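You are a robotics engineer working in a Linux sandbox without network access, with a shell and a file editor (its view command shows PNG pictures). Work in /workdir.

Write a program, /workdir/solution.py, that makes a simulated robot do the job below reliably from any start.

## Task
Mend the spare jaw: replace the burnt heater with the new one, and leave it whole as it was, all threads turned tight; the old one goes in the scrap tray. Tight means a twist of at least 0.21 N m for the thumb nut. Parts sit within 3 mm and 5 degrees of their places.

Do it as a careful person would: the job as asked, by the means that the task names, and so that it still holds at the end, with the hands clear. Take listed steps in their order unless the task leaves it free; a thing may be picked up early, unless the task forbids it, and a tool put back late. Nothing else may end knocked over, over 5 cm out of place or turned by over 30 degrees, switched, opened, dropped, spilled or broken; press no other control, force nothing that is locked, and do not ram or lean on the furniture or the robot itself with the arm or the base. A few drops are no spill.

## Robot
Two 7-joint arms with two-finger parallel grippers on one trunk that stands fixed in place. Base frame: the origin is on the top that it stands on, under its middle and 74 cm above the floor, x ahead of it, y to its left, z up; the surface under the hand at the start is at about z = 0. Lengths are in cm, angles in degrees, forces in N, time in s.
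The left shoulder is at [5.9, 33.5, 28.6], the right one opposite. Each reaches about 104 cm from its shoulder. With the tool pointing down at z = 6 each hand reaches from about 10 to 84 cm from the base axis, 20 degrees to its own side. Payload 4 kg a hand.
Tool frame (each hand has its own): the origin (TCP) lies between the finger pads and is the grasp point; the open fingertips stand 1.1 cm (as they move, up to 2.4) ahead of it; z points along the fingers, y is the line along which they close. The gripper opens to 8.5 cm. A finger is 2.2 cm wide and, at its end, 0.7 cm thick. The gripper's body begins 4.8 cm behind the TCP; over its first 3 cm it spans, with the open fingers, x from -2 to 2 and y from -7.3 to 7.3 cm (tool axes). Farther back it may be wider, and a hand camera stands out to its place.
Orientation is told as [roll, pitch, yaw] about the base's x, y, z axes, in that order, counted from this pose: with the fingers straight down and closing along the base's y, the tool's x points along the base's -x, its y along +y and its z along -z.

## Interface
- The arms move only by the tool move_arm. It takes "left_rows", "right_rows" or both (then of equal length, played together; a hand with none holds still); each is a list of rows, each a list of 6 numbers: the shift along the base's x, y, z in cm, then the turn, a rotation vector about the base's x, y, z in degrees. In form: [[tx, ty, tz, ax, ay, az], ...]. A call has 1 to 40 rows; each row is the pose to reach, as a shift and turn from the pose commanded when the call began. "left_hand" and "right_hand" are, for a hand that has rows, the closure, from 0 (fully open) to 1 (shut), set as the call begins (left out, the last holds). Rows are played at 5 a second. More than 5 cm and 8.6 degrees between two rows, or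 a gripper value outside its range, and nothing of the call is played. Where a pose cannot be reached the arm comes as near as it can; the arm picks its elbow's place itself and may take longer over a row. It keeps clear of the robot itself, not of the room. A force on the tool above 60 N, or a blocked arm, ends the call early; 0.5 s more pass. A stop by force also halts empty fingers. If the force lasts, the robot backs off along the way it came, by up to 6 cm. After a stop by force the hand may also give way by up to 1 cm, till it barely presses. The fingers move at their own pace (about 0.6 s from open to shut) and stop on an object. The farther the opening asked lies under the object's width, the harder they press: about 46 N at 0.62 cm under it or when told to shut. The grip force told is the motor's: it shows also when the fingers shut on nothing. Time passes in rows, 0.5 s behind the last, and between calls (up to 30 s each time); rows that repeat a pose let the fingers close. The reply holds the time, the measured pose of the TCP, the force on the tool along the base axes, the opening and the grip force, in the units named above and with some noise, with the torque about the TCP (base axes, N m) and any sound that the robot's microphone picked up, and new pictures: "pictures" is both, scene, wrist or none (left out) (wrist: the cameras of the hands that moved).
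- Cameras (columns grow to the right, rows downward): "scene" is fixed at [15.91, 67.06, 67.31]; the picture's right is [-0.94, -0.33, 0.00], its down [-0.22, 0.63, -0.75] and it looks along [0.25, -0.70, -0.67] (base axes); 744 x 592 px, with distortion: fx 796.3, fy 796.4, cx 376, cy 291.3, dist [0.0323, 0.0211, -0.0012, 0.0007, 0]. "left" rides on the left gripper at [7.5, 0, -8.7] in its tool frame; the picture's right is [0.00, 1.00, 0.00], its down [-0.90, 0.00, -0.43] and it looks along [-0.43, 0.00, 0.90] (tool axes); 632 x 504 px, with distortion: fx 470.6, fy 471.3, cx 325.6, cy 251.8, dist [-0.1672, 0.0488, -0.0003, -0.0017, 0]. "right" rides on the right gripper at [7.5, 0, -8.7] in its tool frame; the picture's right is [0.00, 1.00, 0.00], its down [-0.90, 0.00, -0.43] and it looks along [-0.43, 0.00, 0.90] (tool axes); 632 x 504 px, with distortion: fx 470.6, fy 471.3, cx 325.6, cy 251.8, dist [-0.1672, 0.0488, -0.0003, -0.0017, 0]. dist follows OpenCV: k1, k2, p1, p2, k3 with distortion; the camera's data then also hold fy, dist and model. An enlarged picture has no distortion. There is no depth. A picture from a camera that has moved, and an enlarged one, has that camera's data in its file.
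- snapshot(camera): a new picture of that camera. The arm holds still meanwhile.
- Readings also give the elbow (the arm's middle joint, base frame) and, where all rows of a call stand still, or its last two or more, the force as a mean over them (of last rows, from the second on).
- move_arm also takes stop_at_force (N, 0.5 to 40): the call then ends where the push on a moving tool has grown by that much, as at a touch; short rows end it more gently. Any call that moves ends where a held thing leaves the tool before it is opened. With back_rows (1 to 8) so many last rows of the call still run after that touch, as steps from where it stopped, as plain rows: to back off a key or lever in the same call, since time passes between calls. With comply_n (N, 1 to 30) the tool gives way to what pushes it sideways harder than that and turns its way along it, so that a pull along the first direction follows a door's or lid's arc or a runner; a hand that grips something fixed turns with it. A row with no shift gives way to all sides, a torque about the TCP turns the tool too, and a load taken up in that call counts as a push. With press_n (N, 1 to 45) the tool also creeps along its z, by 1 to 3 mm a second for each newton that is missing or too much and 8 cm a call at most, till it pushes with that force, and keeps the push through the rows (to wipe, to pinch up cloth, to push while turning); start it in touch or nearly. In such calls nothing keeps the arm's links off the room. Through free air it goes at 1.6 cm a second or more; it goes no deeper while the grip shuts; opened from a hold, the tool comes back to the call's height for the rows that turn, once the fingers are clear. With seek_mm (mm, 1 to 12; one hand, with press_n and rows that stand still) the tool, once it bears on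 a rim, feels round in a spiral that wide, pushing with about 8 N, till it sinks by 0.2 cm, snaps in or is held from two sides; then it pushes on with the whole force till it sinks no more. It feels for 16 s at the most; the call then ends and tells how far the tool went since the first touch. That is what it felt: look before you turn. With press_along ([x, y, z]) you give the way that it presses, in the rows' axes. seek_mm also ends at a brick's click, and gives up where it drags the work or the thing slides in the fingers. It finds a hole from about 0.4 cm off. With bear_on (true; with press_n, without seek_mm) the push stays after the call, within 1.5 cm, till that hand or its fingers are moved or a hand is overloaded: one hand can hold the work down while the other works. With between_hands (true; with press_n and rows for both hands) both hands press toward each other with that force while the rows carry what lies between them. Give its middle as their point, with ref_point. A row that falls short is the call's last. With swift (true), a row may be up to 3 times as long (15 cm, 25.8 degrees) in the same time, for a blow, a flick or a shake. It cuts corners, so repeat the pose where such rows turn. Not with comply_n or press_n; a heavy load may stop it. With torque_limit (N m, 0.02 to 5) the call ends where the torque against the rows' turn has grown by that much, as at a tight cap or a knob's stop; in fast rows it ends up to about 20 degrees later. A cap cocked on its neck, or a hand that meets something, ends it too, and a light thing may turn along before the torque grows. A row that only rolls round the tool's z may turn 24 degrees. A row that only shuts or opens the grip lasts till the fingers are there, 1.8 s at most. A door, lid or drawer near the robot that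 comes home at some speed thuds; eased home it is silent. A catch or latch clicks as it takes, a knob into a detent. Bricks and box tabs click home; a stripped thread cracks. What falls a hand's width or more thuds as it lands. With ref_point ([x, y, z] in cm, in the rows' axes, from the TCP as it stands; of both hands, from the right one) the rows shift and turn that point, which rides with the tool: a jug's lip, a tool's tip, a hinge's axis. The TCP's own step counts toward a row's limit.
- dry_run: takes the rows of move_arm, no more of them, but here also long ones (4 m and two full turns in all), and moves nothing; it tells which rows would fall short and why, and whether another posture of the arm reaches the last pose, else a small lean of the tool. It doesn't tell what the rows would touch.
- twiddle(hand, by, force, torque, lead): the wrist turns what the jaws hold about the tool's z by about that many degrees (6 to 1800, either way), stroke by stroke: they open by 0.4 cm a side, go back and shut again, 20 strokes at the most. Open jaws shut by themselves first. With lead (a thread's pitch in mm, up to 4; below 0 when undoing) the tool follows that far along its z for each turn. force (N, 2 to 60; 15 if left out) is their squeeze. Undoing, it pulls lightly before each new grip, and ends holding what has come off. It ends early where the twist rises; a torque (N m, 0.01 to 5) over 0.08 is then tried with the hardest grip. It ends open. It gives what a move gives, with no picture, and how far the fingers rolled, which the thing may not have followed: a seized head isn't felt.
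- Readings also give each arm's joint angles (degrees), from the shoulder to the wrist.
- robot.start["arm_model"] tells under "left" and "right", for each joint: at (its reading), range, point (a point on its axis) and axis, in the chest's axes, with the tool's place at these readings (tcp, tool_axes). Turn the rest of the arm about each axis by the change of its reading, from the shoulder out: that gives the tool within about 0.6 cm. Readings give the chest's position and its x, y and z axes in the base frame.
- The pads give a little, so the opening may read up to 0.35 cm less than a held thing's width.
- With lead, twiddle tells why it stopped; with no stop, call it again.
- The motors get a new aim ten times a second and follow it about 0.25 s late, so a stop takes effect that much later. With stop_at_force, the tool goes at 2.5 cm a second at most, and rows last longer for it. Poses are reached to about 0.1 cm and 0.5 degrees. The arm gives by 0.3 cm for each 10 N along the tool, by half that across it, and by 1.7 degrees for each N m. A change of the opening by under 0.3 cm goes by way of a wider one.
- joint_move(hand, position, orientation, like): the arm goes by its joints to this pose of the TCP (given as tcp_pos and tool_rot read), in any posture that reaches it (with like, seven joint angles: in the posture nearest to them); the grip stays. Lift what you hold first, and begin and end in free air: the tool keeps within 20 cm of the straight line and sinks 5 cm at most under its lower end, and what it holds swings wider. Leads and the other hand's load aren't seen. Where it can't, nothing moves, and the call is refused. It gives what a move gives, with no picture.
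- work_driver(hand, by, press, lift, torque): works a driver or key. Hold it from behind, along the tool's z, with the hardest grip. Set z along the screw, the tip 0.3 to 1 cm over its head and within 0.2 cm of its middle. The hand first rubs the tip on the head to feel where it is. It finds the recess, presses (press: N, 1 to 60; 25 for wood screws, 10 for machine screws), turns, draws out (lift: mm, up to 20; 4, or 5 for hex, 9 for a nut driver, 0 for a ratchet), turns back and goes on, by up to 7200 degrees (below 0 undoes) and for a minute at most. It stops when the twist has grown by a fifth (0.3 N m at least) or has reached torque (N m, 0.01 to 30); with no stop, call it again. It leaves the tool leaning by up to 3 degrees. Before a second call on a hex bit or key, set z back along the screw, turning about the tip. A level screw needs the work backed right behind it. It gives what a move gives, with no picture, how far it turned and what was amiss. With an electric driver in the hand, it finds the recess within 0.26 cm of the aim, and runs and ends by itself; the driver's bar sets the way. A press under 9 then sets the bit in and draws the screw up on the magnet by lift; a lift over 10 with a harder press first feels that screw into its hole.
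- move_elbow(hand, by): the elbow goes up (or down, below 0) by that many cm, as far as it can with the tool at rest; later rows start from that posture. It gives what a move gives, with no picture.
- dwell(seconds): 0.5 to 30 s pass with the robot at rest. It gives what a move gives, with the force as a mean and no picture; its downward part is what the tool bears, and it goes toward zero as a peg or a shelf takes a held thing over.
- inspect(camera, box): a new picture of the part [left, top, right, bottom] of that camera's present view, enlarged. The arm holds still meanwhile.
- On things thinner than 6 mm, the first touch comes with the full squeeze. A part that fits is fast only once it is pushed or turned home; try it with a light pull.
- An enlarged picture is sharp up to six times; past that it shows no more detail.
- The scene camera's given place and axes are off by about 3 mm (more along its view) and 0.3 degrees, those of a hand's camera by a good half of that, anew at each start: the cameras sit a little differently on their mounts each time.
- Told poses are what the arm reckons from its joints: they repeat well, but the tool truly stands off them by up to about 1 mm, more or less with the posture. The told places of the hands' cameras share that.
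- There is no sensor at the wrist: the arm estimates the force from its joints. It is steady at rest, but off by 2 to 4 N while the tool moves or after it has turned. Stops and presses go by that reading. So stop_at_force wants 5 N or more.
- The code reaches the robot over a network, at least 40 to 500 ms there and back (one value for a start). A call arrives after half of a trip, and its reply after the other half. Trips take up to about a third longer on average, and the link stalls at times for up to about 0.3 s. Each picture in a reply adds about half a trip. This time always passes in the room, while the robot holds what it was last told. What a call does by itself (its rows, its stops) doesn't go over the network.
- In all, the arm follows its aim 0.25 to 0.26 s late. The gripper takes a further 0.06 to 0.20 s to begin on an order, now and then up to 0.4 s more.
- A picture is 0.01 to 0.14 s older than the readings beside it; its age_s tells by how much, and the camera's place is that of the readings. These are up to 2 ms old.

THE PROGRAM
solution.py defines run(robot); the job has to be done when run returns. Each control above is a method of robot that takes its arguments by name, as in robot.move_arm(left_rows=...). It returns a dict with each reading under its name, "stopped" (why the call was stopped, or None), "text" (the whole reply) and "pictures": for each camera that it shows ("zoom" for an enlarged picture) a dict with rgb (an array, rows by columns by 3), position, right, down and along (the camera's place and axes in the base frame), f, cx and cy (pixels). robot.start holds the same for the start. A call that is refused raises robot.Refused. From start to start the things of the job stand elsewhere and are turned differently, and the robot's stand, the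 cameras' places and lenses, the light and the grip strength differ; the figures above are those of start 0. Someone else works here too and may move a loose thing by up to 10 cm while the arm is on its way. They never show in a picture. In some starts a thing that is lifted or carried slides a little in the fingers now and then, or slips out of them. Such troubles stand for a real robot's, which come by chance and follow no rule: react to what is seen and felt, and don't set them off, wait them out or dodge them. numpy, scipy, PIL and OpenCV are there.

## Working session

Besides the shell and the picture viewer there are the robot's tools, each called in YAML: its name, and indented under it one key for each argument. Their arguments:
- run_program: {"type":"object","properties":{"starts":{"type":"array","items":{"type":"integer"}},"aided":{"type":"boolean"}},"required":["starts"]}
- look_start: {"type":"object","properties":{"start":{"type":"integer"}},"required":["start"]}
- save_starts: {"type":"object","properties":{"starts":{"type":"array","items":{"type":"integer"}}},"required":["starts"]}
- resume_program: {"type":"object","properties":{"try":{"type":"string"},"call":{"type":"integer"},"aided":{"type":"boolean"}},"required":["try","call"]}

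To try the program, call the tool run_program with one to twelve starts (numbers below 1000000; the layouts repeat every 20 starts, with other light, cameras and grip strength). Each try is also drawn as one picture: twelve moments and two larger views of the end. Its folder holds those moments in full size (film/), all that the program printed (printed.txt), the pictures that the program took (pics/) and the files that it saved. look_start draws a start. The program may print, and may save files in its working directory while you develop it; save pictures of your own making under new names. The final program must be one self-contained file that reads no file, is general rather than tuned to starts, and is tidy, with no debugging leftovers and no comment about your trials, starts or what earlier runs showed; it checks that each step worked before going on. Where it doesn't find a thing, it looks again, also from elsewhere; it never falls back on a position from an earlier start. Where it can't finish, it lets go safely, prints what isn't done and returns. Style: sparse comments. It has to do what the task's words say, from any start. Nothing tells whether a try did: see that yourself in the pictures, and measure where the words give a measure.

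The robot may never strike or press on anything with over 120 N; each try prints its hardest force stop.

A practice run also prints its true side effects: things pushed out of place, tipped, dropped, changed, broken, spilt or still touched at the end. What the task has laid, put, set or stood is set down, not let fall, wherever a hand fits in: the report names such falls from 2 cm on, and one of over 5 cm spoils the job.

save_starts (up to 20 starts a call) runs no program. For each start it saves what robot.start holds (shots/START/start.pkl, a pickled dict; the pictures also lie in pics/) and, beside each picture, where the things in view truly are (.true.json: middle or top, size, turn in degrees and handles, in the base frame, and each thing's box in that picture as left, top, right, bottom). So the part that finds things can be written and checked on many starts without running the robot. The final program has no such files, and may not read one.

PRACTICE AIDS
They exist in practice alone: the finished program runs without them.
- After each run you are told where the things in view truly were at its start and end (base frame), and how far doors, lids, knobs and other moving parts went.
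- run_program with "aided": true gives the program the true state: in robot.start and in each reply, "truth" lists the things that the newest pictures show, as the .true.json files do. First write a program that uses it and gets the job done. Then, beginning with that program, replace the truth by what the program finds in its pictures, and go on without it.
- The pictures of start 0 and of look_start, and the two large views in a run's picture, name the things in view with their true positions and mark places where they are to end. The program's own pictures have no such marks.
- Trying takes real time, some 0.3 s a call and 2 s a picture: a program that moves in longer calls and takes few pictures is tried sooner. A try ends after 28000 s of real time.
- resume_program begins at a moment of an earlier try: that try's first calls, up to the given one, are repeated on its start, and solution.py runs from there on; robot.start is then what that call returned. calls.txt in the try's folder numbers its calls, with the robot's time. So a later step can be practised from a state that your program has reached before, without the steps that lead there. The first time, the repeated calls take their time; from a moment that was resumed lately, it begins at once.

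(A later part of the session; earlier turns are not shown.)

```bash
cd /workdir && ls && wc -l src/*.py && cat build.sh
```

```text
build.sh
dev
fallback_020.py
pics
runs
shots
solution.py
src
src_v1
start0
  165 src/arm.py
  115 src/edges.py
  173 src/find.py
   81 src/head.py
  642 src/job.py
   36 src/kin.py
  146 src/plan.py
   99 src/room.py
  100 src/things.py
   61 src/view.py
 1618 total
#!/bin/sh
# build.sh [extra files]: join src into solution.py
cd /workdir && python - "$@" <<'P'
import sys, ast
names = [f'src/{n}.py' for n in 'head kin view edges things find room plan arm job'.split()] + sys.argv[1:]
s = '\n\n\n'.join(open(n).read().strip('\n') for n in names) + '\n'
ast.parse(s); open('solution.py', 'w').write(s); print(s.count('\n'), 'lines')
P
```

```bash
cd /workdir && cat src/job.py
```

```text
SEAT, BENCH, TRAY = "on the jaw", "on the bench", "in the scrap tray"
HAND, ASTRAY, LOST = "in the hand", "astray", "lost"
STROKE = 176.0
LEAD = 0.125 * STROKE / 360
NUDGES = [(0, 0), (0.12, 0), (-0.12, 0), (0, 0.12), (0, -0.12), (0.24, 0), (-0.24, 0), (0, 0.22), (0, -0.22)]


@dataclass(eq=False)
class Part:
    """A loose part. Its `home` is its pose on the jaw, `along` the way there from the jaw's middle."""
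    kind: Kind
    along: float = 0.0
    place: str = SEAT
    home: np.ndarray = None
    pose: np.ndarray = None


@dataclass
class Grasp:
    """A way to take a part.

    `pose` is the part's pose with the hand's yaw, `hold` its middle in the tool's frame followed by the hand's
    pitch against it, `end` the pitch at which it will be set down and `level` the height of the carry.
    """
    pose: np.ndarray
    hold: np.ndarray
    end: float
    level: float
    cost: float

    def way_up(self, down):
        """The hand's way from the grasp: straight up, then on to the carry, drawing back if it leans over the bench."""
        back = np.r_[axes(down[3])[:, 0] * 10 * sin(down[4]) * (self.pose[2] < 2), 0, 0]
        return at_height(down, min(down[2] + 4.4, self.level)), at_height(down + back, self.level)


def hand_poses(poses, holds):
    """Where the hand must be for a held part to have these poses."""
    hands = turned(poses, 0, holds[..., 3])
    hands[..., :3] -= (tool_axes(hands[..., 3], hands[..., 4]) @ holds[..., :3, None])[..., 0]
    return hands


def hold_for(kind, lie, end, pitch, shift, bite):
    """The hold on a part that lies at one pitch and is to end at another, with the fingertips over the ground."""
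    depth = min(kind.rest(lie), 1.2) - bite - 1.1 * abs(sin(pitch))
    tip = shift * axes(0, lie)[:, 0] - [0.65 * sin(2 * pitch), 0, depth]
    rise = axes(0, end - lie)[2]
    tip += rise * max(0.1 + 1.1 * abs(sin(pitch + end - lie)) - tip @ rise - kind.rest(end), 0)
    return np.r_[UP * TIP - tip @ tool_axes(0, pitch), pitch - lie]


def turns_left(kind, pitch):
    """How many quarter turns it takes to get a part upright."""
    quarters = round(abs(pitch) / 90)
    return 2 - quarters if kind is BAR_ON_EDGE else quarters


def grasps_for(part, plain):
    """The ways to take a part, or only the plainest. Those that turn it towards upright cost the least."""
    kind, found = part.kind, []
    period = 360 if kind.top else 180
    tilt, reach = wrap(part.pose[4], period), 0.5 if kind.round else 2.6
    ends = [end for end in (0, 90, -90, 180) if end <= period / 2 and turns_left(kind, end) <= turns_left(kind, tilt)]
    spins = range(0, 360, 30) if kind.round and tilt % 180 == 0 else (0, 180)
    styles = [(0, False)] if plain or part.place == SEAT else product((0, reach, -reach), (False, True))
    for (shift, shallow), pitch, spin, end in product(styles, (0, 12, -12, 24, -24, 36, -42, 48), spins, ends):
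        last = -wrap((-tilt if spin == 180 else tilt) - end - pitch, period)
        if -45 < last < 56:
            lie = pitch + end - last
            bite = 0.95 if shallow else kind.bite if pitch == last == 0 or part.place == SEAT else 0.2
            level = CARRY + (kind.half[0] + abs(shift)) * max(abs(sin(lie)), abs(sin(end)))
            cost = (abs(pitch) + abs(last)) / 6 + 4 * bool(shift) + 5 * shallow + 70 * turns_left(kind, end)
            pose = np.r_[turned(part.pose, spin)[:4], lie]
            found.append(Grasp(pose, hold_for(kind, lie, end, pitch, shift, bite), end, level, cost))
    least = min(grasp.cost for grasp in found)
    return [grasp for grasp in found if not plain or grasp.cost < least + 1]


def settle(kind, fit):
    """The sort and the pose of a located part, as the hand has to deal with it."""
    *middle, yaw, pitch, roll = fit
    if abs(cos(pitch)) < 0.2:
        yaw, roll = yaw - roll * np.sign(sin(pitch)), 0
    if abs(wrap(pitch, 90)) < 1 + 10 / kind.half[0]:
        pitch = 90.0 * round(pitch / 90)
    if kind is BAR and abs(roll) > 45:
        kind = BAR_ON_EDGE
    return kind, np.r_[middle[:2], max(middle[2], kind.rest(pitch)), yaw, wrap(pitch, 360 if kind.top else 180)]


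class Job:
    def __init__(self, robot):
        self.robot = robot
        self.room = Room()
        self.arms = [Arm(robot, side, self.room) for side in ("right", "left")]
        self.arm = self.main = self.arms[0]
        self.nuts, self.sleeves = ([Part(kind, along) for along in (-STUD, STUD)] for kind in (NUT, SLEEVE))
        self.bar, self.burnt, self.heater = Part(BAR), Part(BURNT), Part(HEATER, place=LOST)
        self.parts = [*self.nuts, *self.sleeves, self.bar, self.burnt, self.heater]
        self.jaw = self.tray = self.grasp = None
        self.rescuing, self.misses = False, []

    # Getting about

    def plan(self, routes, costs, arms, part=None, holds=None, thorough=False):
        """Plans for an open hand, or for one that handles a part with one hold for each route."""
        hands, spared = hand_spheres(WIDE, np.zeros((2, 3))) * np.ones((len(routes), 1, 1)), []
        if part:
            hands[:] = hand_spheres(part.kind.opening, np.zeros((2, 3)))
            span = (part.kind.half[0] - 0.6) * tool_axes(0, holds[:, 3])[:, 0]
            hands[:, :2, :3] = np.stack([holds[:, :3] + span, holds[:, :3] - span], 1)
            spared = [other for other in self.parts if other is part or other.place == SEAT and part.place != ASTRAY]
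        plans = []
        for arm in arms if len(routes) else ():
            extra = 0 if arm is self.arm or self.arm.parked else 6
            plans += arm.planner.choose(arm, routes, costs + extra, hands, spared, thorough)
        return sorted(plans, key=lambda plan: plan.cost)

    def approach(self, plans, opening=None):
        """Bring a hand to the start of the best route that the arm confirms it can follow."""
        tried = []
        for plan in plans:
            if len(tried) == 5:
                break
            if any(plan.arm is other.arm and np.abs(plan.route - other.route).max() < 8 for other in tried):
                continue
            if plan.posture is None and tried and not self.arm.load:
                continue
            tried.append(plan)
            if plan.arm is not self.arm:
                self.arm.park()
                self.arm = plan.arm
            if plan.posture is not None:
                self.arm.swing(plan.posture)
            lead = at_height(self.arm.pose, max(self.arm.pose[2], CARRY))
            if self.arm.can_follow(np.vstack([lead, plan.route])):
                self.arm.go(lead)
                self.arm.go(plan.route[0], opening=opening)
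                return plan
            self.arm.planner.failures.append(plan.route[:2][-1])
        return None

    def look_from(self, poses, costs, arms):
        if not self.approach(self.plan(poses[:, None], costs, arms), WIDE):
            return None
        view = self.arm.look()
        self.room.carve(view)
        return view

    def look_at(self, point, distance, yaws, arms):
        yaws, pitches = np.array(list(product(yaws, (0, -15, 15, -30, 30))), float).T
        eye = CAMERA + distance * np.array([-0.36, 0, 0.93])
        poses = np.c_[[*point[:2], 0] - tool_axes(yaws, pitches) @ eye, yaws, pitches]
        return self.look_from(poses, np.abs(pitches) / 5, arms)

    def look_round(self, arm, x=33, y=-5):
        """Pictures of the bench on all sides, from high up."""
        for yaw in (0, 90, 180, 270)[::arm.sign]:
            poses = np.array([[x + further, y * arm.sign, HIGH, yaw, 0] for further in (0, 5)], float)
            view = self.look_from(poses, np.array([0.0, 3.0]), [arm])
            if view:
                yield view

    # Finding things

    def put(self, part, place, pose=None):
        part.place = place
        part.pose = part.pose if pose is None else np.array(pose, float)
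        self.room.note(part, [] if place in (HAND, LOST) else [part_box(part.kind, part.pose)])

    def set_jaw(self, place):
        self.jaw = place
        self.room.note("jaw", jaw_boxes(place))
        self.room.note("studs", boxes_at(place, [(x, 0, 0.35, 0.35, STUD_TOP) for x in (-STUD, STUD)]))
        for part in self.parts:
            part.home = pose_at(place + axes(place[2])[:, 0] * part.along, part.kind.seat)
            if part.place == SEAT:
                self.put(part, SEAT, part.home)

    def set_tray(self, place):
        self.tray = place
        self.room.note("tray", tray_boxes(place))

    def in_tray(self, pose):
        return (np.abs((pose[:2] - self.tray[:2]) @ axes(self.tray[2])[:2, :2]) < [4.5, 4.2]).all()

    def suspects(self, part, view, centre, radius):
        """Patches of the part's size in a picture that are no known thing, each with its score and place."""
        patches = ((score, np.array(place)) for score, *place in part_candidates(view, part.kind, centre, radius))
        unknown = (patch for patch in patches if self.room.gap_to_things(at_height(patch[1], 0), [part]) > 0.3)
        return [patch for patch in islice(unknown, 4) if patch[0] > 0.6]

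    def sight(self, part, view, centre, radius):
        """Look in one picture for a part that stands upright on the bench, and note where it is."""
        kind, found = part.kind, []
        for score, guess in self.suspects(part, view, centre, radius):
            place, quality = fit_part(view, kind, guess, kind.rest())
            if quality > 0.55 and score + quality > 1.45:
                found.append((score + quality - 0.01 * np.linalg.norm(place[:2] - centre), place))
        if not found:
            return False
        place = max(found, key=lambda entry: entry[0])[1]
        if part.pose is not None:
            place[2] = part.pose[3] + (0 if kind.round else wrap(place[2] - part.pose[3], 180))
        self.put(part, BENCH, pose_at(place, kind.rest()))
        return True

    def leads(self, part):
        """Where to search for a part, and how widely: round its last pose, then wherever something is like it."""
        if part.pose is not None:
            yield part.pose[:2], 14
        for station, arm in product(((33, -5), (40, 26)), self.arms):
            for view in self.look_round(arm, *station):
                yield from ((place[:2], 6) for _, place in self.suspects(part, view, (35, 0), 60))
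            if arm is self.arms[0]:
                yield from ((self.jaw[:2], 14), (self.tray[:2], 9))

    def find(self, part):
        """Search from several sides for a part that may lie anywhere and in any way."""
        kind = part.kind = BAR if part is self.bar else part.kind
        part.place, searched, best = LOST, [], (0.6, None)

        def gap(points):
            return self.room.gap_to_things(points, [part, "studs"])

        for centre, radius in self.leads(part):
            if any(np.linalg.norm(centre - middle) + radius / 2 < width for middle, width in searched):
                continue
            searched.append((centre, radius))
            sides = self.arm.pose[3] + np.add.outer([0, 120, 240], [-30, 0, 30])
            views = [self.look_at(centre, 29 + kind.half[0], yaws, self.arms) for yaws in sides]
            for fit, quality in locate([view for view in views if view], kind, centre, radius, gap):
                quality -= 0.08 * sum(np.linalg.norm(fit[:3] - miss[:3]) < 1 for miss in self.misses)
                if quality > best[0] and gap(fit[:3]) > 0.3:
                    best = quality, fit
            if best[0] > 0.77:
                break
        if best[1] is None:
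            raise Mishap("it is nowhere to be seen")
        part.kind, pose = settle(kind, best[1])
        off = (pose - part.home)[:3]
        on_its_stud = kind is NUT and np.hypot(*off[:2]) < 0.5 and off[2] > -0.4 and abs(pose[4]) < 15
        self.put(part, *((SEAT, [*part.home[:2], pose[2], part.home[3], 0]) if on_its_stud else (ASTRAY, pose)))

    def survey(self):
        for arm in self.arms:
            arm.move(at_height(arm.pose, 42))
        for arm in self.arms:
            arm.park()
        views = [View(self.robot.snapshot(camera="scene")["pictures"]["scene"])]
        self.room.carve(views[0])
        for arm in self.arms:
            views += self.look_round(arm)
            jaw, tray = find_jaw(views), find_tray(views)
            if jaw is not None and tray is not None:
                break
        else:
            raise Mishap("the jaw or the scrap tray cannot be found")
        self.set_jaw(jaw)
        self.set_tray(tray)
        self.room.put_wall(axes(jaw[2])[:, 1])
        if not any(self.sight(self.heater, view, (35, 0), 50) for view in views[::-1]):
            self.find(self.heater)

    def choose_main(self):
        """Pick the arm that will work on the jaw. It must reach both nuts; the rest can be handed over."""
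        moves = [*((nut, BENCH, 200) for nut in self.nuts), (self.burnt, TRAY, 40), (self.heater, SEAT, 40)]

        def effort(arm):
            self.main = arm
            cramped = max(0, 36 - np.linalg.norm(arm.planner.shoulder - self.jaw[:2]))
            costs = [min([plan.cost for plan in self.pick_plans(part, goal)[0]] + [most]) for part, goal, most in moves]
            return sum(costs) + 5 * cramped

        self.arm.park()
        self.main = min(self.arms, key=effort)

    def measure_jaw(self):
        """Look at the jaw from four sides, to learn its place and how the working hand's camera sits."""
        arm = self.main
        for shift in (0, 45):
            views = []
            for side, distance in ((-130, 35), (-45, 41), (45, 31), (130, 41)):
                yaws = arm.planner.azimuth(self.jaw) + 180 + side + shift + np.array([-15, 0, 15])
                view = self.look_at(self.jaw, distance, yaws, [arm])
                if view:
                    views.append(view)
            found = [place for place in (find_jaw([view], self.jaw[:2], 12) for view in views) if place is not None]
            if len(views) > 2 and found:
                jaw, mount, quality = calibrate(views, np.r_[np.median(found, 0)[:2], self.jaw[2]])
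                if quality > 0.78:
                    arm.mount = mount
                    return self.set_jaw(jaw)
        raise Mishap("the jaw cannot be measured")

    # Choosing where and how

    def targets(self, part, goal, end):
        """Poses in which a part may be set down, with their costs."""
        kind = part.kind
        if goal == SEAT:
            spins = np.arange(0, 360, 30) if kind.round else np.array([0] if kind is BAR else [0, 180])
            return turned(part.home, spins), 0.0 * spins
        if goal == TRAY:
            local = np.array(list(product((0, -2.2, 2.2), (0, -1.2, 1.2), (0, -20, 20, 180, 160, 200))))
            costs = np.abs(np.c_[local[:, :2], wrap(local[:, 2], 180)]) @ [0.7, 1.5, 0.1]
            return pose_at(self.tray + local @ axes(self.tray[2]).T, TRAY_FLOOR + kind.rest(end), end), costs
        poses, costs = self.parking(part, end)
        spins = np.array([0]) if end % 180 else np.arange(0, 360, 60 if kind.round else 180)
< truncated lines 313-322 >
...[:, :2] - part.home[:2], axis=1) + 1.5 * np.maximum(4.5 - width, 0)
        costs += awkward[self.arms.index(self.main)] + 0.1 * awkward.sum(0) + 0.6 * np.maximum(16 - places[:, 0], 0)
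        again = grasps_for(Part(kind, place=BENCH, pose=np.array([0, 0, kind.rest(end), 0, end])), True)
        stride = 2 if upright else 5
        best = np.argsort(costs)[::stride][:(360 if upright else 720) // len(again)]
        holds = np.tile([grasp.hold for grasp in again], (len(best), 1))
        down = hand_poses((pose_at(places[best], 0)[:, None] + [grasp.pose for grasp in again]).reshape(-1, 5), holds)
        routes, ease = np.stack([at_height(down, again[0].level), down], 1), np.full(len(best), 200.0)
        for plan in self.plan(routes, 0 * down[:, 0], [self.main] if upright else self.arms, part, holds, True)[::-1]:
            ease[plan.index // len(again)] = plan.cost
        costs = costs[best] + 0.5 * (ease - ease.min(initial=200))
        good = np.argsort(costs)[:24 if upright else 60]
        return pose_at(places[best[good]], kind.rest(end), end), costs[good]

    @staticmethod
    def taking(part, grasp):
        down = hand_poses(grasp.pose, grasp.hold)
        freed = turned(down, STROKE if part.kind is NUT and part.place == SEAT else 0)
        return np.array([*grasp.way_up(down)[::-1], down, freed, *grasp.way_up(freed)])

    @staticmethod
    def deliveries(part, grasp, goal, poses):
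        down = hand_poses(poses, grasp.hold)
        started = turned(down, -STROKE if part.kind is NUT and goal == SEAT else 0)
        return np.stack([at_height(down, grasp.level), down, started], 1)

    def pick_plans(self, part, goal):
        """Plans to take a part so that it can then be brought to the goal, and the grasps that they count in."""
        grasps = grasps_for(part, goal == SEAT or part.place == SEAT and part.kind is not BURNT)
        takings, holds = np.array([self.taking(part, grasp) for grasp in grasps]), np.array([g.hold for g in grasps])
        costs = np.array([grasp.cost for grasp in grasps])
        arms = [self.main] if SEAT in (goal, part.place) else self.arms
        usable = list(dict.fromkeys(plan.index for plan in self.plan(takings, costs, arms, part, holds, True)))[:16]
        if not usable:
            return [], grasps
        targets = {end: self.targets(part, goal, end) for end in {grasps[i].end for i in usable}}
        onward, extras, which = [], [], []
        for i in usable:
            poses, extra = targets[grasps[i].end]
            spin = (grasps[i].pose - part.pose)[3] if part.kind is BAR and goal == SEAT else 0
            onward.append(self.deliveries(part, grasps[i], goal, turned(poses, spin)))
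            extras, which = np.r_[extras, extra], which + [i] * len(poses)
        routes = np.concatenate([takings[which], np.vstack(onward)], 1)
        plans = self.plan(routes, costs[which] + extras, arms, part, holds[which])
        return [replace(plan, route=plan.route[:takings.shape[1]], index=which[plan.index]) for plan in plans], grasps

    def delivery_plans(self, part, goal):
        grasp = self.grasp
        fit_for_seat = self.arm is self.main and not self.rescuing and abs(grasp.hold[0]) < 2 and abs(grasp.hold[3]) < 10
        if goal == SEAT and not fit_for_seat:
            return []
        poses, costs = self.targets(part, goal, grasp.end)
        routes = self.deliveries(part, grasp, goal, poses)
        return self.plan(routes, costs, [self.arm], part, np.tile(grasp.hold, (len(routes), 1)))

    # Handling parts

    def bring(self, part, goal):
        """Take a part to the goal from wherever it is, by way of the bench if need be."""
        for _ in range(14):
            try:
                self.back_off()
                if not self.arm.load:
                    self.pick(part, goal)
                if self.arm.load and self.deliver(part, goal):
                    return
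            except Mishap as mishap:
                print(f"{part.kind.name}: {mishap}")
        raise Mishap(f"the {part.kind.name} could not be put {goal}")

    def back_off(self):
        """Take stock of what the hand holds, and raise it clear of the work."""
        arm = self.arm
        if arm.load and not arm.grips(arm.load, LOOSELY):
            self.put(arm.load, LOST, [*arm.tcp[:2], *arm.load.pose[2:]])
            arm.load = None
        if not arm.load and arm.reading("gripper_force") > 10:
            arm.grip(arm.width + 1.2)
        level = self.grasp.level if self.grasp else CARRY
        if arm.tcp[2] < level - 0.5:
            arm.move(at_height(arm.pose, level), 1.0)

    def pick(self, part, goal):
        if part.place == LOST:
            self.find(part)
        kind, place = part.kind, part.place
        for aim in dict.fromkeys([BENCH if place == ASTRAY and goal == SEAT else goal, BENCH]):
            plans, grasps = self.pick_plans(part, aim)
            plan = self.approach(plans, kind.opening)
            if plan:
                break
        else:
            self.doubt(part)
            raise Mishap("no way to take it was found")
        arm, self.grasp, self.rescuing = self.arm, grasps[plan.index], place == ASTRAY
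        part.home = turned(part.home, (self.grasp.pose - part.pose)[3] * (kind is BAR))
        self.put(part, place, [*self.grasp.pose[:3], plan.route[1, 3], self.grasp.pose[4]])
        if place == BENCH and not self.line_up(part):
            return
        down = hand_poses(part.pose, self.grasp.hold)
        try:
            self.close_on(part, down)
        except Mishap:
            arm.planner.failures.append(down)
            self.doubt(part)
            raise
        if kind is NUT and place == SEAT:
            self.unscrew(part)
        arm.load = part
        self.put(part, HAND)
        for pose, step in zip(self.grasp.way_up(arm.pose), (2.0 if place == BENCH else 0.5, 2.0)):
            arm.go(pose, step)

    def doubt(self, part):
        """Have a part looked for again, unless it can only be in its seat."""
        if part.place == ASTRAY:
            self.misses.append(part.pose)
        if part.place != SEAT:
            part.place = LOST

    def line_up(self, part):
        """Watch a part from ever closer till it lies still under the hand. False if it has moved far."""
        arm, planned = self.arm, part.pose
        for attempt in range(6):
            before = part.pose
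            view = arm.look()
            if not self.sight(part, view, before[:2], 12):
                self.put(part, LOST)
                return False
            if np.abs((part.pose - planned)[[0, 1, 3]] / [1.5, 1.5, 10]).max() > 1:
                self.room.carve(view)
                return False
            arm.go(self.grasp.way_up(hand_poses(part.pose, self.grasp.hold))[0])
            if attempt and np.abs((part.pose - before)[[0, 1, 3]] / [0.2, 0.2, 2]).max() < 1:
                return True
        return False

    def close_on(self, part, down):
        arm = self.arm
        arm.go(self.grasp.way_up(down)[0])
        if arm.lower(down[2], 0.4, 9) > down[2] + 0.3:
            raise Mishap("the fingers met something on the way down")
        arm.go(down)
        arm.grip(0)
        if not arm.grips(part, LOOSELY if self.rescuing else 0.35):
            raise Mishap("the fingers did not close on it")

    def check_hold(self, part):
        """See how the part sits in the fingers. False if it cannot be made out there."""
        view, hold = self.arm.look(), self.grasp.hold
        tool, tcp = view.tool
        rot, origin = tool @ tool_axes(0, hold[3]).T, tcp + tool @ hold[:3]
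        (along, _, up, pitch, _), quality = fit_held(view, part.kind, rot, origin)
        if quality < 0.45:
            return False
        if abs(up) < 0.15 and abs(pitch) < 2.5:
            ray = (view.position - origin) @ rot - UP * part.kind.half[2]
            along, up, pitch = along - up * ray[0] / ray[2], 0.0, 0.0
        self.grasp.hold = hold + [*(rot @ [along, 0, up] @ tool), -pitch]
        return True

    def deliver(self, part, goal):
        """Carry the held part to the goal, or else to the bench. Tells whether it is at the goal."""
        plan = self.approach(self.delivery_plans(part, goal))
        if plan and goal == SEAT:
            if self.fit(part, np.r_[part.home[:3], plan.route[1, 3], 0]):
                return self.verify_seat(part)
            plan = None
        place = goal if plan else BENCH
        plan = plan or self.approach(self.delivery_plans(part, BENCH))
        if not plan:
            raise Mishap("no place to set it down was found")
        self.set_down(part, place, plan.route[1])
        return part.place == goal

    def let_go(self, part, place, pose):
        self.arm.load = None
        self.put(part, place, pose)
        self.arm.grip(part.kind.opening)

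    def set_down(self, part, place, down):
        arm, grasp = self.arm, self.grasp
        pose = np.r_[down[:3] + tool_axes(*down[3:]) @ grasp.hold[:3], down[3], grasp.end]
        seen = grasp.end == 0 and abs(grasp.hold[3]) < 40 and self.check_hold(part)
        down = hand_poses(pose, grasp.hold)
        arm.go(at_height(down, down[2] + (1.2 if seen else 3.0) + 2.5 * (place == TRAY)))
        if arm.lower(down[2] - (0.35 if seen else 0.7), 0.18) > down[2] + (0.8 if seen else 2.0):
            self.room.note(object(), [Box(pose[[0, 1, 3]], (1.0, 1.0), 2.0)])
            raise Mishap("something is in the way where it was to be set down")
        self.let_go(part, place, pose)
        arm.go(at_height(arm.pose, grasp.level))
        if place == TRAY:
            self.verify_tray(part)
        elif self.rescuing or not self.sight(part, arm.look(), pose[:2], 12):
            self.find(part)
            if turns_left(part.kind, part.pose[4]) == 0 and part.pose[2] < part.kind.rest() + 0.3:
                self.put(part, BENCH, pose_at(part.pose[[0, 1, 3]], part.kind.rest()))

    def verify_tray(self, part):
        view = self.look_at(part.pose, 33, range(0, 360, 45), [self.arm]) or self.arm.look()
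        tray = find_tray([view], part.pose[:2], 15)
        if tray is not None:
            self.set_tray(tray)
        place, quality = fit_part(view, part.kind, part.pose[[0, 1, 3]], part.pose[2], 1.0)
        if quality < 0.4 or not self.in_tray(place):
            self.put(part, LOST)

    # Work on the jaw

    def fit(self, part, pose):
        """Lower the held part into its seat, feeling about a little if it does not go in."""
        arm, kind = self.arm, part.kind
        entry = kind.seat + 1.0 if kind is HEATER else STUD_TOP + 0.5 + kind.rest()
        for nudge in [(0, 0)] * (kind is NUT) + NUDGES:
            if not self.check_hold(part):
                return False
            seated = hand_poses(pose + [*axes(pose[3]) @ [*nudge, 0], 0, 0], self.grasp.hold)
            above = at_height(seated, seated[2] + entry - kind.seat)
            arm.go(at_height(above, arm.pose[2]))
            arm.go(above)
            if kind is NUT:
                if self.start_thread(above):
                    return self.tighten(part, pose)
            elif arm.lower(seated[2] - 0.25) < seated[2] + 0.2:
                self.let_go(part, SEAT, pose)
                return True
            arm.go(at_height(arm.pose, above[2]), 0.5)
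        return False

    def verify_seat(self, part):
        arm = self.arm
        arm.go(at_height(arm.pose, arm.pose[2] + 1.5))
        (along, across, up, pitch, _), quality = fit_held(arm.look(), part.kind, axes(part.pose[3]), part.pose[:3])
        arm.go(at_height(arm.pose, CARRY))
        if not (quality > 0.3 and np.hypot(along, across) < 0.4 and up < 0.3 and abs(pitch) < 5):
            self.put(part, LOST)
        return part.place == SEAT

    def is_caught(self, lift):
        """Pull at the nut in the fingers; tells whether a thread holds it."""
        arm = self.arm
        start = arm.pose
        arm.move(at_height(start, start[2] + lift), 0.2)
        if arm.lag < 0.22:
            return False
        arm.move(start, 0.2)
        return True

    def unscrew(self, part):
        arm = self.arm
        start = arm.pose
        for stroke in range(1, 21):
            risen = at_height(start, start[2] + LEAD * min(stroke, 13))
            arm.twist(turned(risen, STROKE), 0.4, opening=0)
            if not arm.grips(part):
                raise Mishap("it is no longer in the fingers")
            if arm.lag < 0.25 and not self.is_caught(0.4):
                return
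            arm.twist(risen, opening=3.8)
        raise Mishap("it does not come off its stud")

    def start_thread(self, above):
        arm = self.arm
        arm.lower(above[2] - 1.2, 0.1, 6)
        arm.twist(turned(arm.pose, -STROKE), -0.25, wait=0)
        return self.is_caught(0.6)

    def is_tight(self):
        arm = self.arm
        arm.call("twiddle", hand=arm.side, by=45, force=30, lead=1.25, torque=0.33)
        arm.sync()
        return "torque asked" in arm.reply["text"]

    def tighten(self, part, pose):
        """Run a started nut down its stud, stroke by stroke, and turn it tight."""
        arm = self.arm
        self.let_go(part, SEAT, pose)
        start = hand_poses(pose, hold_for(NUT, 0, 0, 0, 0, NUT.bite))
        for stroke in range(24):
            level = at_height(start, start[2] + LEAD * max(11 - stroke, 0))
            arm.twist(level, opening=3.8)
            arm.grip(0)
            if not arm.grips(part):
                raise Mishap("the fingers did not close on it")
            free = arm.twist(turned(level, -STROKE), -LEAD, wait=0, torque_limit=0.25)
            if (not free or stroke > 12) and self.is_tight() and self.is_tight():
                return True
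        raise Mishap("it does not get tight")

    # The job

    def work(self, steps):
        """Do the job; each step is struck off the list once it is done."""
        self.survey()
        self.choose_main()
        self.measure_jaw()
        moves = [([*self.nuts, *self.sleeves, self.bar], BENCH), ([self.burnt], TRAY), ([self.heater], SEAT),
                 ([self.bar, *self.sleeves], SEAT), (self.nuts, SEAT)]
        for parts, goal in moves:
            for part in parts:
                self.bring(part, goal)
            steps.pop(0)

    def finish(self):
        """Set down whatever is still in the hand, and take the hands away."""
        self.back_off()
        if self.arm.load:
            self.bring(self.arm.load, BENCH)
        self.arm.park()


def run(robot):
    steps = ["take the jaw apart", "put the burnt heater in the scrap tray", "fit the new heater",
             "put the bar and the sleeves back", "tighten both thumb nuts"]
    job = Job(robot)
    for stage in (lambda: job.work(steps), job.finish):
        try:
            stage()
        except Mishap as mishap:
            print(f"Stopped: {mishap}.")
    print(f"Not done: {'; '.join(steps)}." if steps else "The jaw is mended.")
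```

```bash
cd /workdir && sed -n 305,328p src/job.py; cat src/head.py src/kin.py src/arm.py
```

```text
            spins = np.arange(0, 360, 30) if kind.round else np.array([0] if kind is BAR else [0, 180])
            return turned(part.home, spins), 0.0 * spins
        if goal == TRAY:
            local = np.array(list(product((0, -2.2, 2.2), (0, -1.2, 1.2), (0, -20, 20, 180, 160, 200))))
            costs = np.abs(np.c_[local[:, :2], wrap(local[:, 2], 180)]) @ [0.7, 1.5, 0.1]
            return pose_at(self.tray + local @ axes(self.tray[2]).T, TRAY_FLOOR + kind.rest(end), end), costs
        poses, costs = self.parking(part, end)
        spins = np.array([0]) if end % 180 else np.arange(0, 360, 60 if kind.round else 180)
        return turned(poses[:, None], spins).reshape(-1, 5), np.repeat(costs, len(spins))

    def parking(self, part, end):
        """Free poses on the bench near a part's seat, with costs that tell how well it can be taken again there."""
        kind, upright = part.kind, turns_left(part.kind, end) == 0
        yaws = np.arange(0, 360 if end % 180 else 1 if kind.round else 180, 45)
        places, width = self.room.spots(part, self.jaw[:2], self.jaw[2] + yaws, kind.rest(end + 90))
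        reach = np.array([np.linalg.norm(places[:, :2] - arm.planner.shoulder, axis=1) for arm in self.arms])
        awkward = np.maximum(np.abs(reach - 46) - 14, 0)
        costs = 0.4 * np.linalg.norm(places[:, :2] - part.home[:2], axis=1) + 1.5 * np.maximum(4.5 - width, 0)
        costs += awkward[self.arms.index(self.main)] + 0.1 * awkward.sum(0) + 0.6 * np.maximum(16 - places[:, 0], 0)
        again = grasps_for(Part(kind, place=BENCH, pose=np.array([0, 0, kind.rest(end), 0, end])), True)
        stride = 2 if upright else 5
        best = np.argsort(costs)[::stride][:(360 if upright else 720) // len(again)]
        holds = np.tile([grasp.hold for grasp in again], (len(best), 1))
        down = hand_poses((pose_at(places[best], 0)[:, None] + [grasp.pose for grasp in again]).reshape(-1, 5), holds)
"""Replace the burnt heater of the spare sealing jaw.

Lengths are in cm and angles in degrees, in the robot's base frame. What stands flat on the bench
has a place (x, y, yaw). A part or a hand has a pose (x, y, z, yaw, pitch); at pitch 0 a part is
the right way up and a hand points down.
"""
from copy import copy
from dataclasses import dataclass, replace
from itertools import chain, islice, product

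import cv2
import numpy as np
from scipy import ndimage
from scipy.optimize import least_squares
from scipy.spatial.distance import cdist
from scipy.spatial.transform import Rotation

UP = np.array([0.0, 0.0, 1.0])
DOWN = np.diag([-1.0, 1.0, -1.0])


class Mishap(Exception):
    """A step did not go as it should."""


def sin(angle):
    return np.sin(np.radians(angle))


def cos(angle):
    return np.cos(np.radians(angle))


def unit(vectors):
    return vectors / (np.linalg.norm(vectors, axis=-1, keepdims=True) + 1e-12)


def turn(vector):
    return Rotation.from_rotvec(vector, degrees=True).as_matrix()


def turn_between(a, b):
    return Rotation.from_matrix(b @ np.swapaxes(a, -1, -2)).as_rotvec(degrees=True)


def axes(yaw, pitch=0.0, roll=0.0):
    angles = np.stack(np.broadcast_arrays(roll, pitch, yaw), -1)
    return Rotation.from_euler("xyz", angles.reshape(-1, 3), degrees=True).as_matrix().reshape(*angles.shape, 3)


def tool_axes(yaw, pitch):
    return axes(yaw, pitch) @ DOWN


def wrap(angle, period=360.0):
    return (angle + period / 2) % period - period / 2


def ramp(values, low, high):
    return np.clip((values - low) / (high - low), 0, 1)


def at_height(poses, z):
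    poses = np.array(poses, float)
    poses[..., 2] = z
    return poses


def turned(poses, yaw, pitch=0.0):
    return poses + np.multiply.outer(yaw, [0, 0, 0, 1, 0]) + np.multiply.outer(pitch, [0, 0, 0, 0, 1])


def pose_at(places, z, pitch=0.0):
    places = np.asarray(places, float)
    return turned(np.concatenate([at_height(places, z), 0 * places[..., :2]], -1), places[..., 2], pitch)


def frame(place, z=0.0):
    return axes(place[2]), at_height(place, z)


class Joints:
    """The joints of one arm. All methods work on batches of postures."""

    def __init__(self, model, start):
        chest, origin = np.array(start["chest axes"]), np.array(start["chest position"])
        self.zero = np.array(model["at"])
        self.limits = np.array(model["range"])
        self.axes = np.array(model["axis"]) @ chest
        self.axes /= np.linalg.norm(self.axes, axis=1, keepdims=True)
        self.points = np.array(model["point"] + [model["tcp"]]) @ chest + origin
        self.tool = Rotation.from_matrix((np.array(model["tool_axes"]) @ chest).T).as_matrix()
        self.skew = np.cross(np.eye(3), self.axes[:, None])

    def frames(self, q):
        angles = np.radians(q - self.zero)[:, :, None, None]
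        turns = np.eye(3) + np.sin(angles) * self.skew + (1 - np.cos(angles)) * (self.skew @ self.skew)
        rot = np.tile(np.eye(3), (len(q), 1, 1))
        points, axes = [np.tile(self.points[0], (len(q), 1))], []
        for i in range(7):
            axes.append(rot @ self.axes[i])
            rot = rot @ turns[:, i]
            points.append(points[-1] + rot @ (self.points[i + 1] - self.points[i]))
        return np.stack(points, 1), np.stack(axes, 1), rot @ self.tool

    def step(self, q, pos, rot, free=np.ones(7)):
        """One least-motion step towards a pose; also gives how far off the pose was."""
        points, axes, now = self.frames(q)
        lever = np.cross(axes, points[:, 7:] - points[:, :7]) / 30
        jac = np.concatenate([lever, axes], 2) * free[:, None]
        error = np.hstack([(pos - points[:, 7]) / 30, np.radians(turn_between(now, rot))])
        gram = np.swapaxes(jac, 1, 2) @ jac + 1e-4 * np.eye(6)
        move = np.degrees(jac @ np.linalg.solve(gram, error[..., None]))[..., 0]
        move /= np.maximum(1, np.abs(move).max(1, keepdims=True) / 25)
        return q + move, 30 * np.linalg.norm(error, axis=1)




LOOSELY = 1.3


class Arm:
    """One arm, with its camera and the pose that it was last told to take."""

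    def __init__(self, robot, side, room):
        self.robot, self.side, self.reply = robot, side, robot.start
        self.sign = 1 if side == "left" else -1
        both = [Joints(robot.start["arm_model"][name], robot.start) for name in ("left", "right")[::self.sign]]
        self.planner = Planner(*both, self.sign, room)
        view = View(robot.start["pictures"][side])
        self.camera_axes, self.camera_place = view.told_axes @ self.rot, (view.told_position - self.tcp) @ self.rot
        self.mount = np.zeros(6)
        self.parked = False
        self.load = None
        self.sync()

    def reading(self, name):
        return np.array(self.reply[f"{self.side}_{name}"], float)

    @property
    def tcp(self):
        return self.reading("tcp_pos")

    @property
    def rot(self):
        return Rotation.from_euler("xyz", self.reading("tool_rot"), degrees=True).as_matrix() @ DOWN

    @property
    def joints(self):
        return self.reading("joint angles")

    @property
    def width(self):
        return float(self.reading("grip_width"))

    @property
    def lag(self):
        """How far the hand is held below the height that it was told."""
        return self.aim[2] - self.tcp[2]

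    @property
    def pose(self):
        _, pitch, yaw = Rotation.from_matrix(self.aim_rot @ DOWN).as_euler("xyz", degrees=True)
        rough = self.planner.azimuth(self.aim) + 180 - self.sign * self.joints[6]
        return np.r_[self.aim, rough + wrap(yaw - rough), pitch]

    def grips(self, part, within=0.35):
        return abs(self.width - 2 * part.kind.half[1]) < within

    def sync(self):
        self.aim, self.aim_rot = self.tcp, self.rot

    def call(self, control, **arguments):
        try:
            self.reply = getattr(self.robot, control)(**arguments)
        except self.robot.Refused as refusal:
            raise Mishap(f"{control} was refused: {refusal}") from refusal

    def rows(self, poses):
        turns = turn_between(self.aim_rot, tool_axes(poses[:, 3], poses[:, 4]))
        for before, now in zip(turns, turns[1:]):
            if np.linalg.norm(now - before) > 180:
                now *= 1 - 360 / np.linalg.norm(now)
        return np.c_[poses[:, :3] - self.aim, turns]

    def play(self, poses, opening=None, **options):
        """Run through the poses, one to a row. Tells whether the last one was reached without a stop."""
        if opening is not None:
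            options[f"{self.side}_hand"] = float(np.clip(1 - opening / 8.6, 0, 1))
        self.call("move_arm", **{f"{self.side}_rows": self.rows(poses).tolist()}, **options)
        if "left the tool" in self.reply["text"]:
            self.sync()
            if self.load:
                raise Mishap("it left the fingers")
            return self.move(poses[-1], **options)
        if not self.reply["stopped"]:
            self.aim, self.aim_rot = poses[-1, :3].copy(), tool_axes(*poses[-1, 3:])
        elif "on the row's line" in self.reply["text"]:
            self.aim = at_height(self.aim, self.tcp[2])
        else:
            self.sync()
        if self.load and not self.grips(self.load, LOOSELY):
            raise Mishap("it is no longer in the fingers")
        return not self.reply["stopped"]

    def move(self, goal, step=4.0, **options):
        start = self.pose
        count = int(np.ceil(max(np.linalg.norm((goal - start)[:3]) / step, np.hypot(*(goal - start)[3:]) / 8, 1)))
        poses = np.linspace(start, goal, count + 1)[1:]
        calls = int(np.ceil(max(count / 40, np.hypot(*(goal - start)[3:]) / 175)))
        return all(self.play(part, **options) for part in np.array_split(poses, calls))

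    def go(self, goal, step=4.0, opening=None):
        """Move through free air, and make sure that the hand arrives."""
        if opening is None and np.abs(goal - self.pose).max() < 0.03:
            return
        for _ in range(3):
            if not self.move(goal, step, opening=opening):
                raise Mishap(f"the {self.side} arm was stopped on its way")
            miss, skew = self.tcp - self.aim, turn_between(self.aim_rot, self.rot)
            if np.linalg.norm(miss) < 0.2 and np.linalg.norm(skew) < 1.0:
                self.aim, self.aim_rot = self.aim + 0.3 * miss, turn(0.3 * skew) @ self.aim_rot
                return
            self.sync()
            if "out of reach" in self.reply["text"]:
                break
        raise Mishap(f"the {self.side} arm fell short of its goal")

    def grip(self, opening):
        self.play(self.pose[None], opening)

    def lower(self, z, step=0.14, force=7):
        """Go straight down by feel. Gives the height reached."""
        for _ in range(3):
            before = self.tcp[2]
            if self.move(at_height(self.pose, z), step, stop_at_force=force):
                break
            if self.tcp[2] < z + 0.35 or self.tcp[2] > before - 0.1:
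                break
        return self.tcp[2]

    def twist(self, goal, pull=0.0, wait=3, **options):
        """Roll the hand to a pose, after some still rows for the fingers. `pull` lifts it early on."""
        start = self.pose
        poses = np.linspace(start, goal, int(np.ceil(abs(goal[3] - start[3]) / 11.9)) + 2)[1:]
        poses[:, 2] += pull * np.minimum(np.arange(1, len(poses) + 1) / 3, 1)
        return self.play(np.vstack([np.tile(start, (wait, 1)), poses]), **options)

    def can_follow(self, route):
        legs = zip(np.vstack([self.pose, route]), route)
        poses = np.vstack([np.linspace(a, b, int(abs(b[3] - a[3]) / 60) + 2)[1:] for a, b in legs])
        reply = self.robot.dry_run(**{f"{self.side}_rows": self.rows(poses).tolist()})
        return "every row is in reach" in reply["text"]

    def swing(self, posture):
        """Draw the hand up and back, then go by the joints into another posture."""
        if self.tcp[2] < HIGH - 1:
            self.move(at_height(self.pose, max(self.pose[2], CARRY)))
            self.move(self.planner.ready(self.pose[None])[0])
            if self.tcp[2] < HIGH - 8:
                self.sync()
                raise Mishap(f"the {self.side} hand cannot be drawn up")
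        points, _, rot = self.planner.joints.frames(posture[None])
        orientation = Rotation.from_matrix(rot[0] @ DOWN).as_euler("xyz", degrees=True)
        self.call("joint_move", hand=self.side, position=points[0, 7].tolist(), orientation=orientation.tolist(),
                  like=posture.tolist())
        self.sync()
        self.parked = posture is PARKED

    def park(self):
        if not self.parked:
            self.swing(PARKED)

    def look(self):
        """A picture of the hand's camera, with the tool's pose at that moment."""
        view = View(self.robot.snapshot(camera=self.side)["pictures"][self.side], self.mount, self.width)
        rot = view.told_axes.T @ self.camera_axes
        view.tool = rot, view.told_position - rot @ self.camera_place
        return view
```

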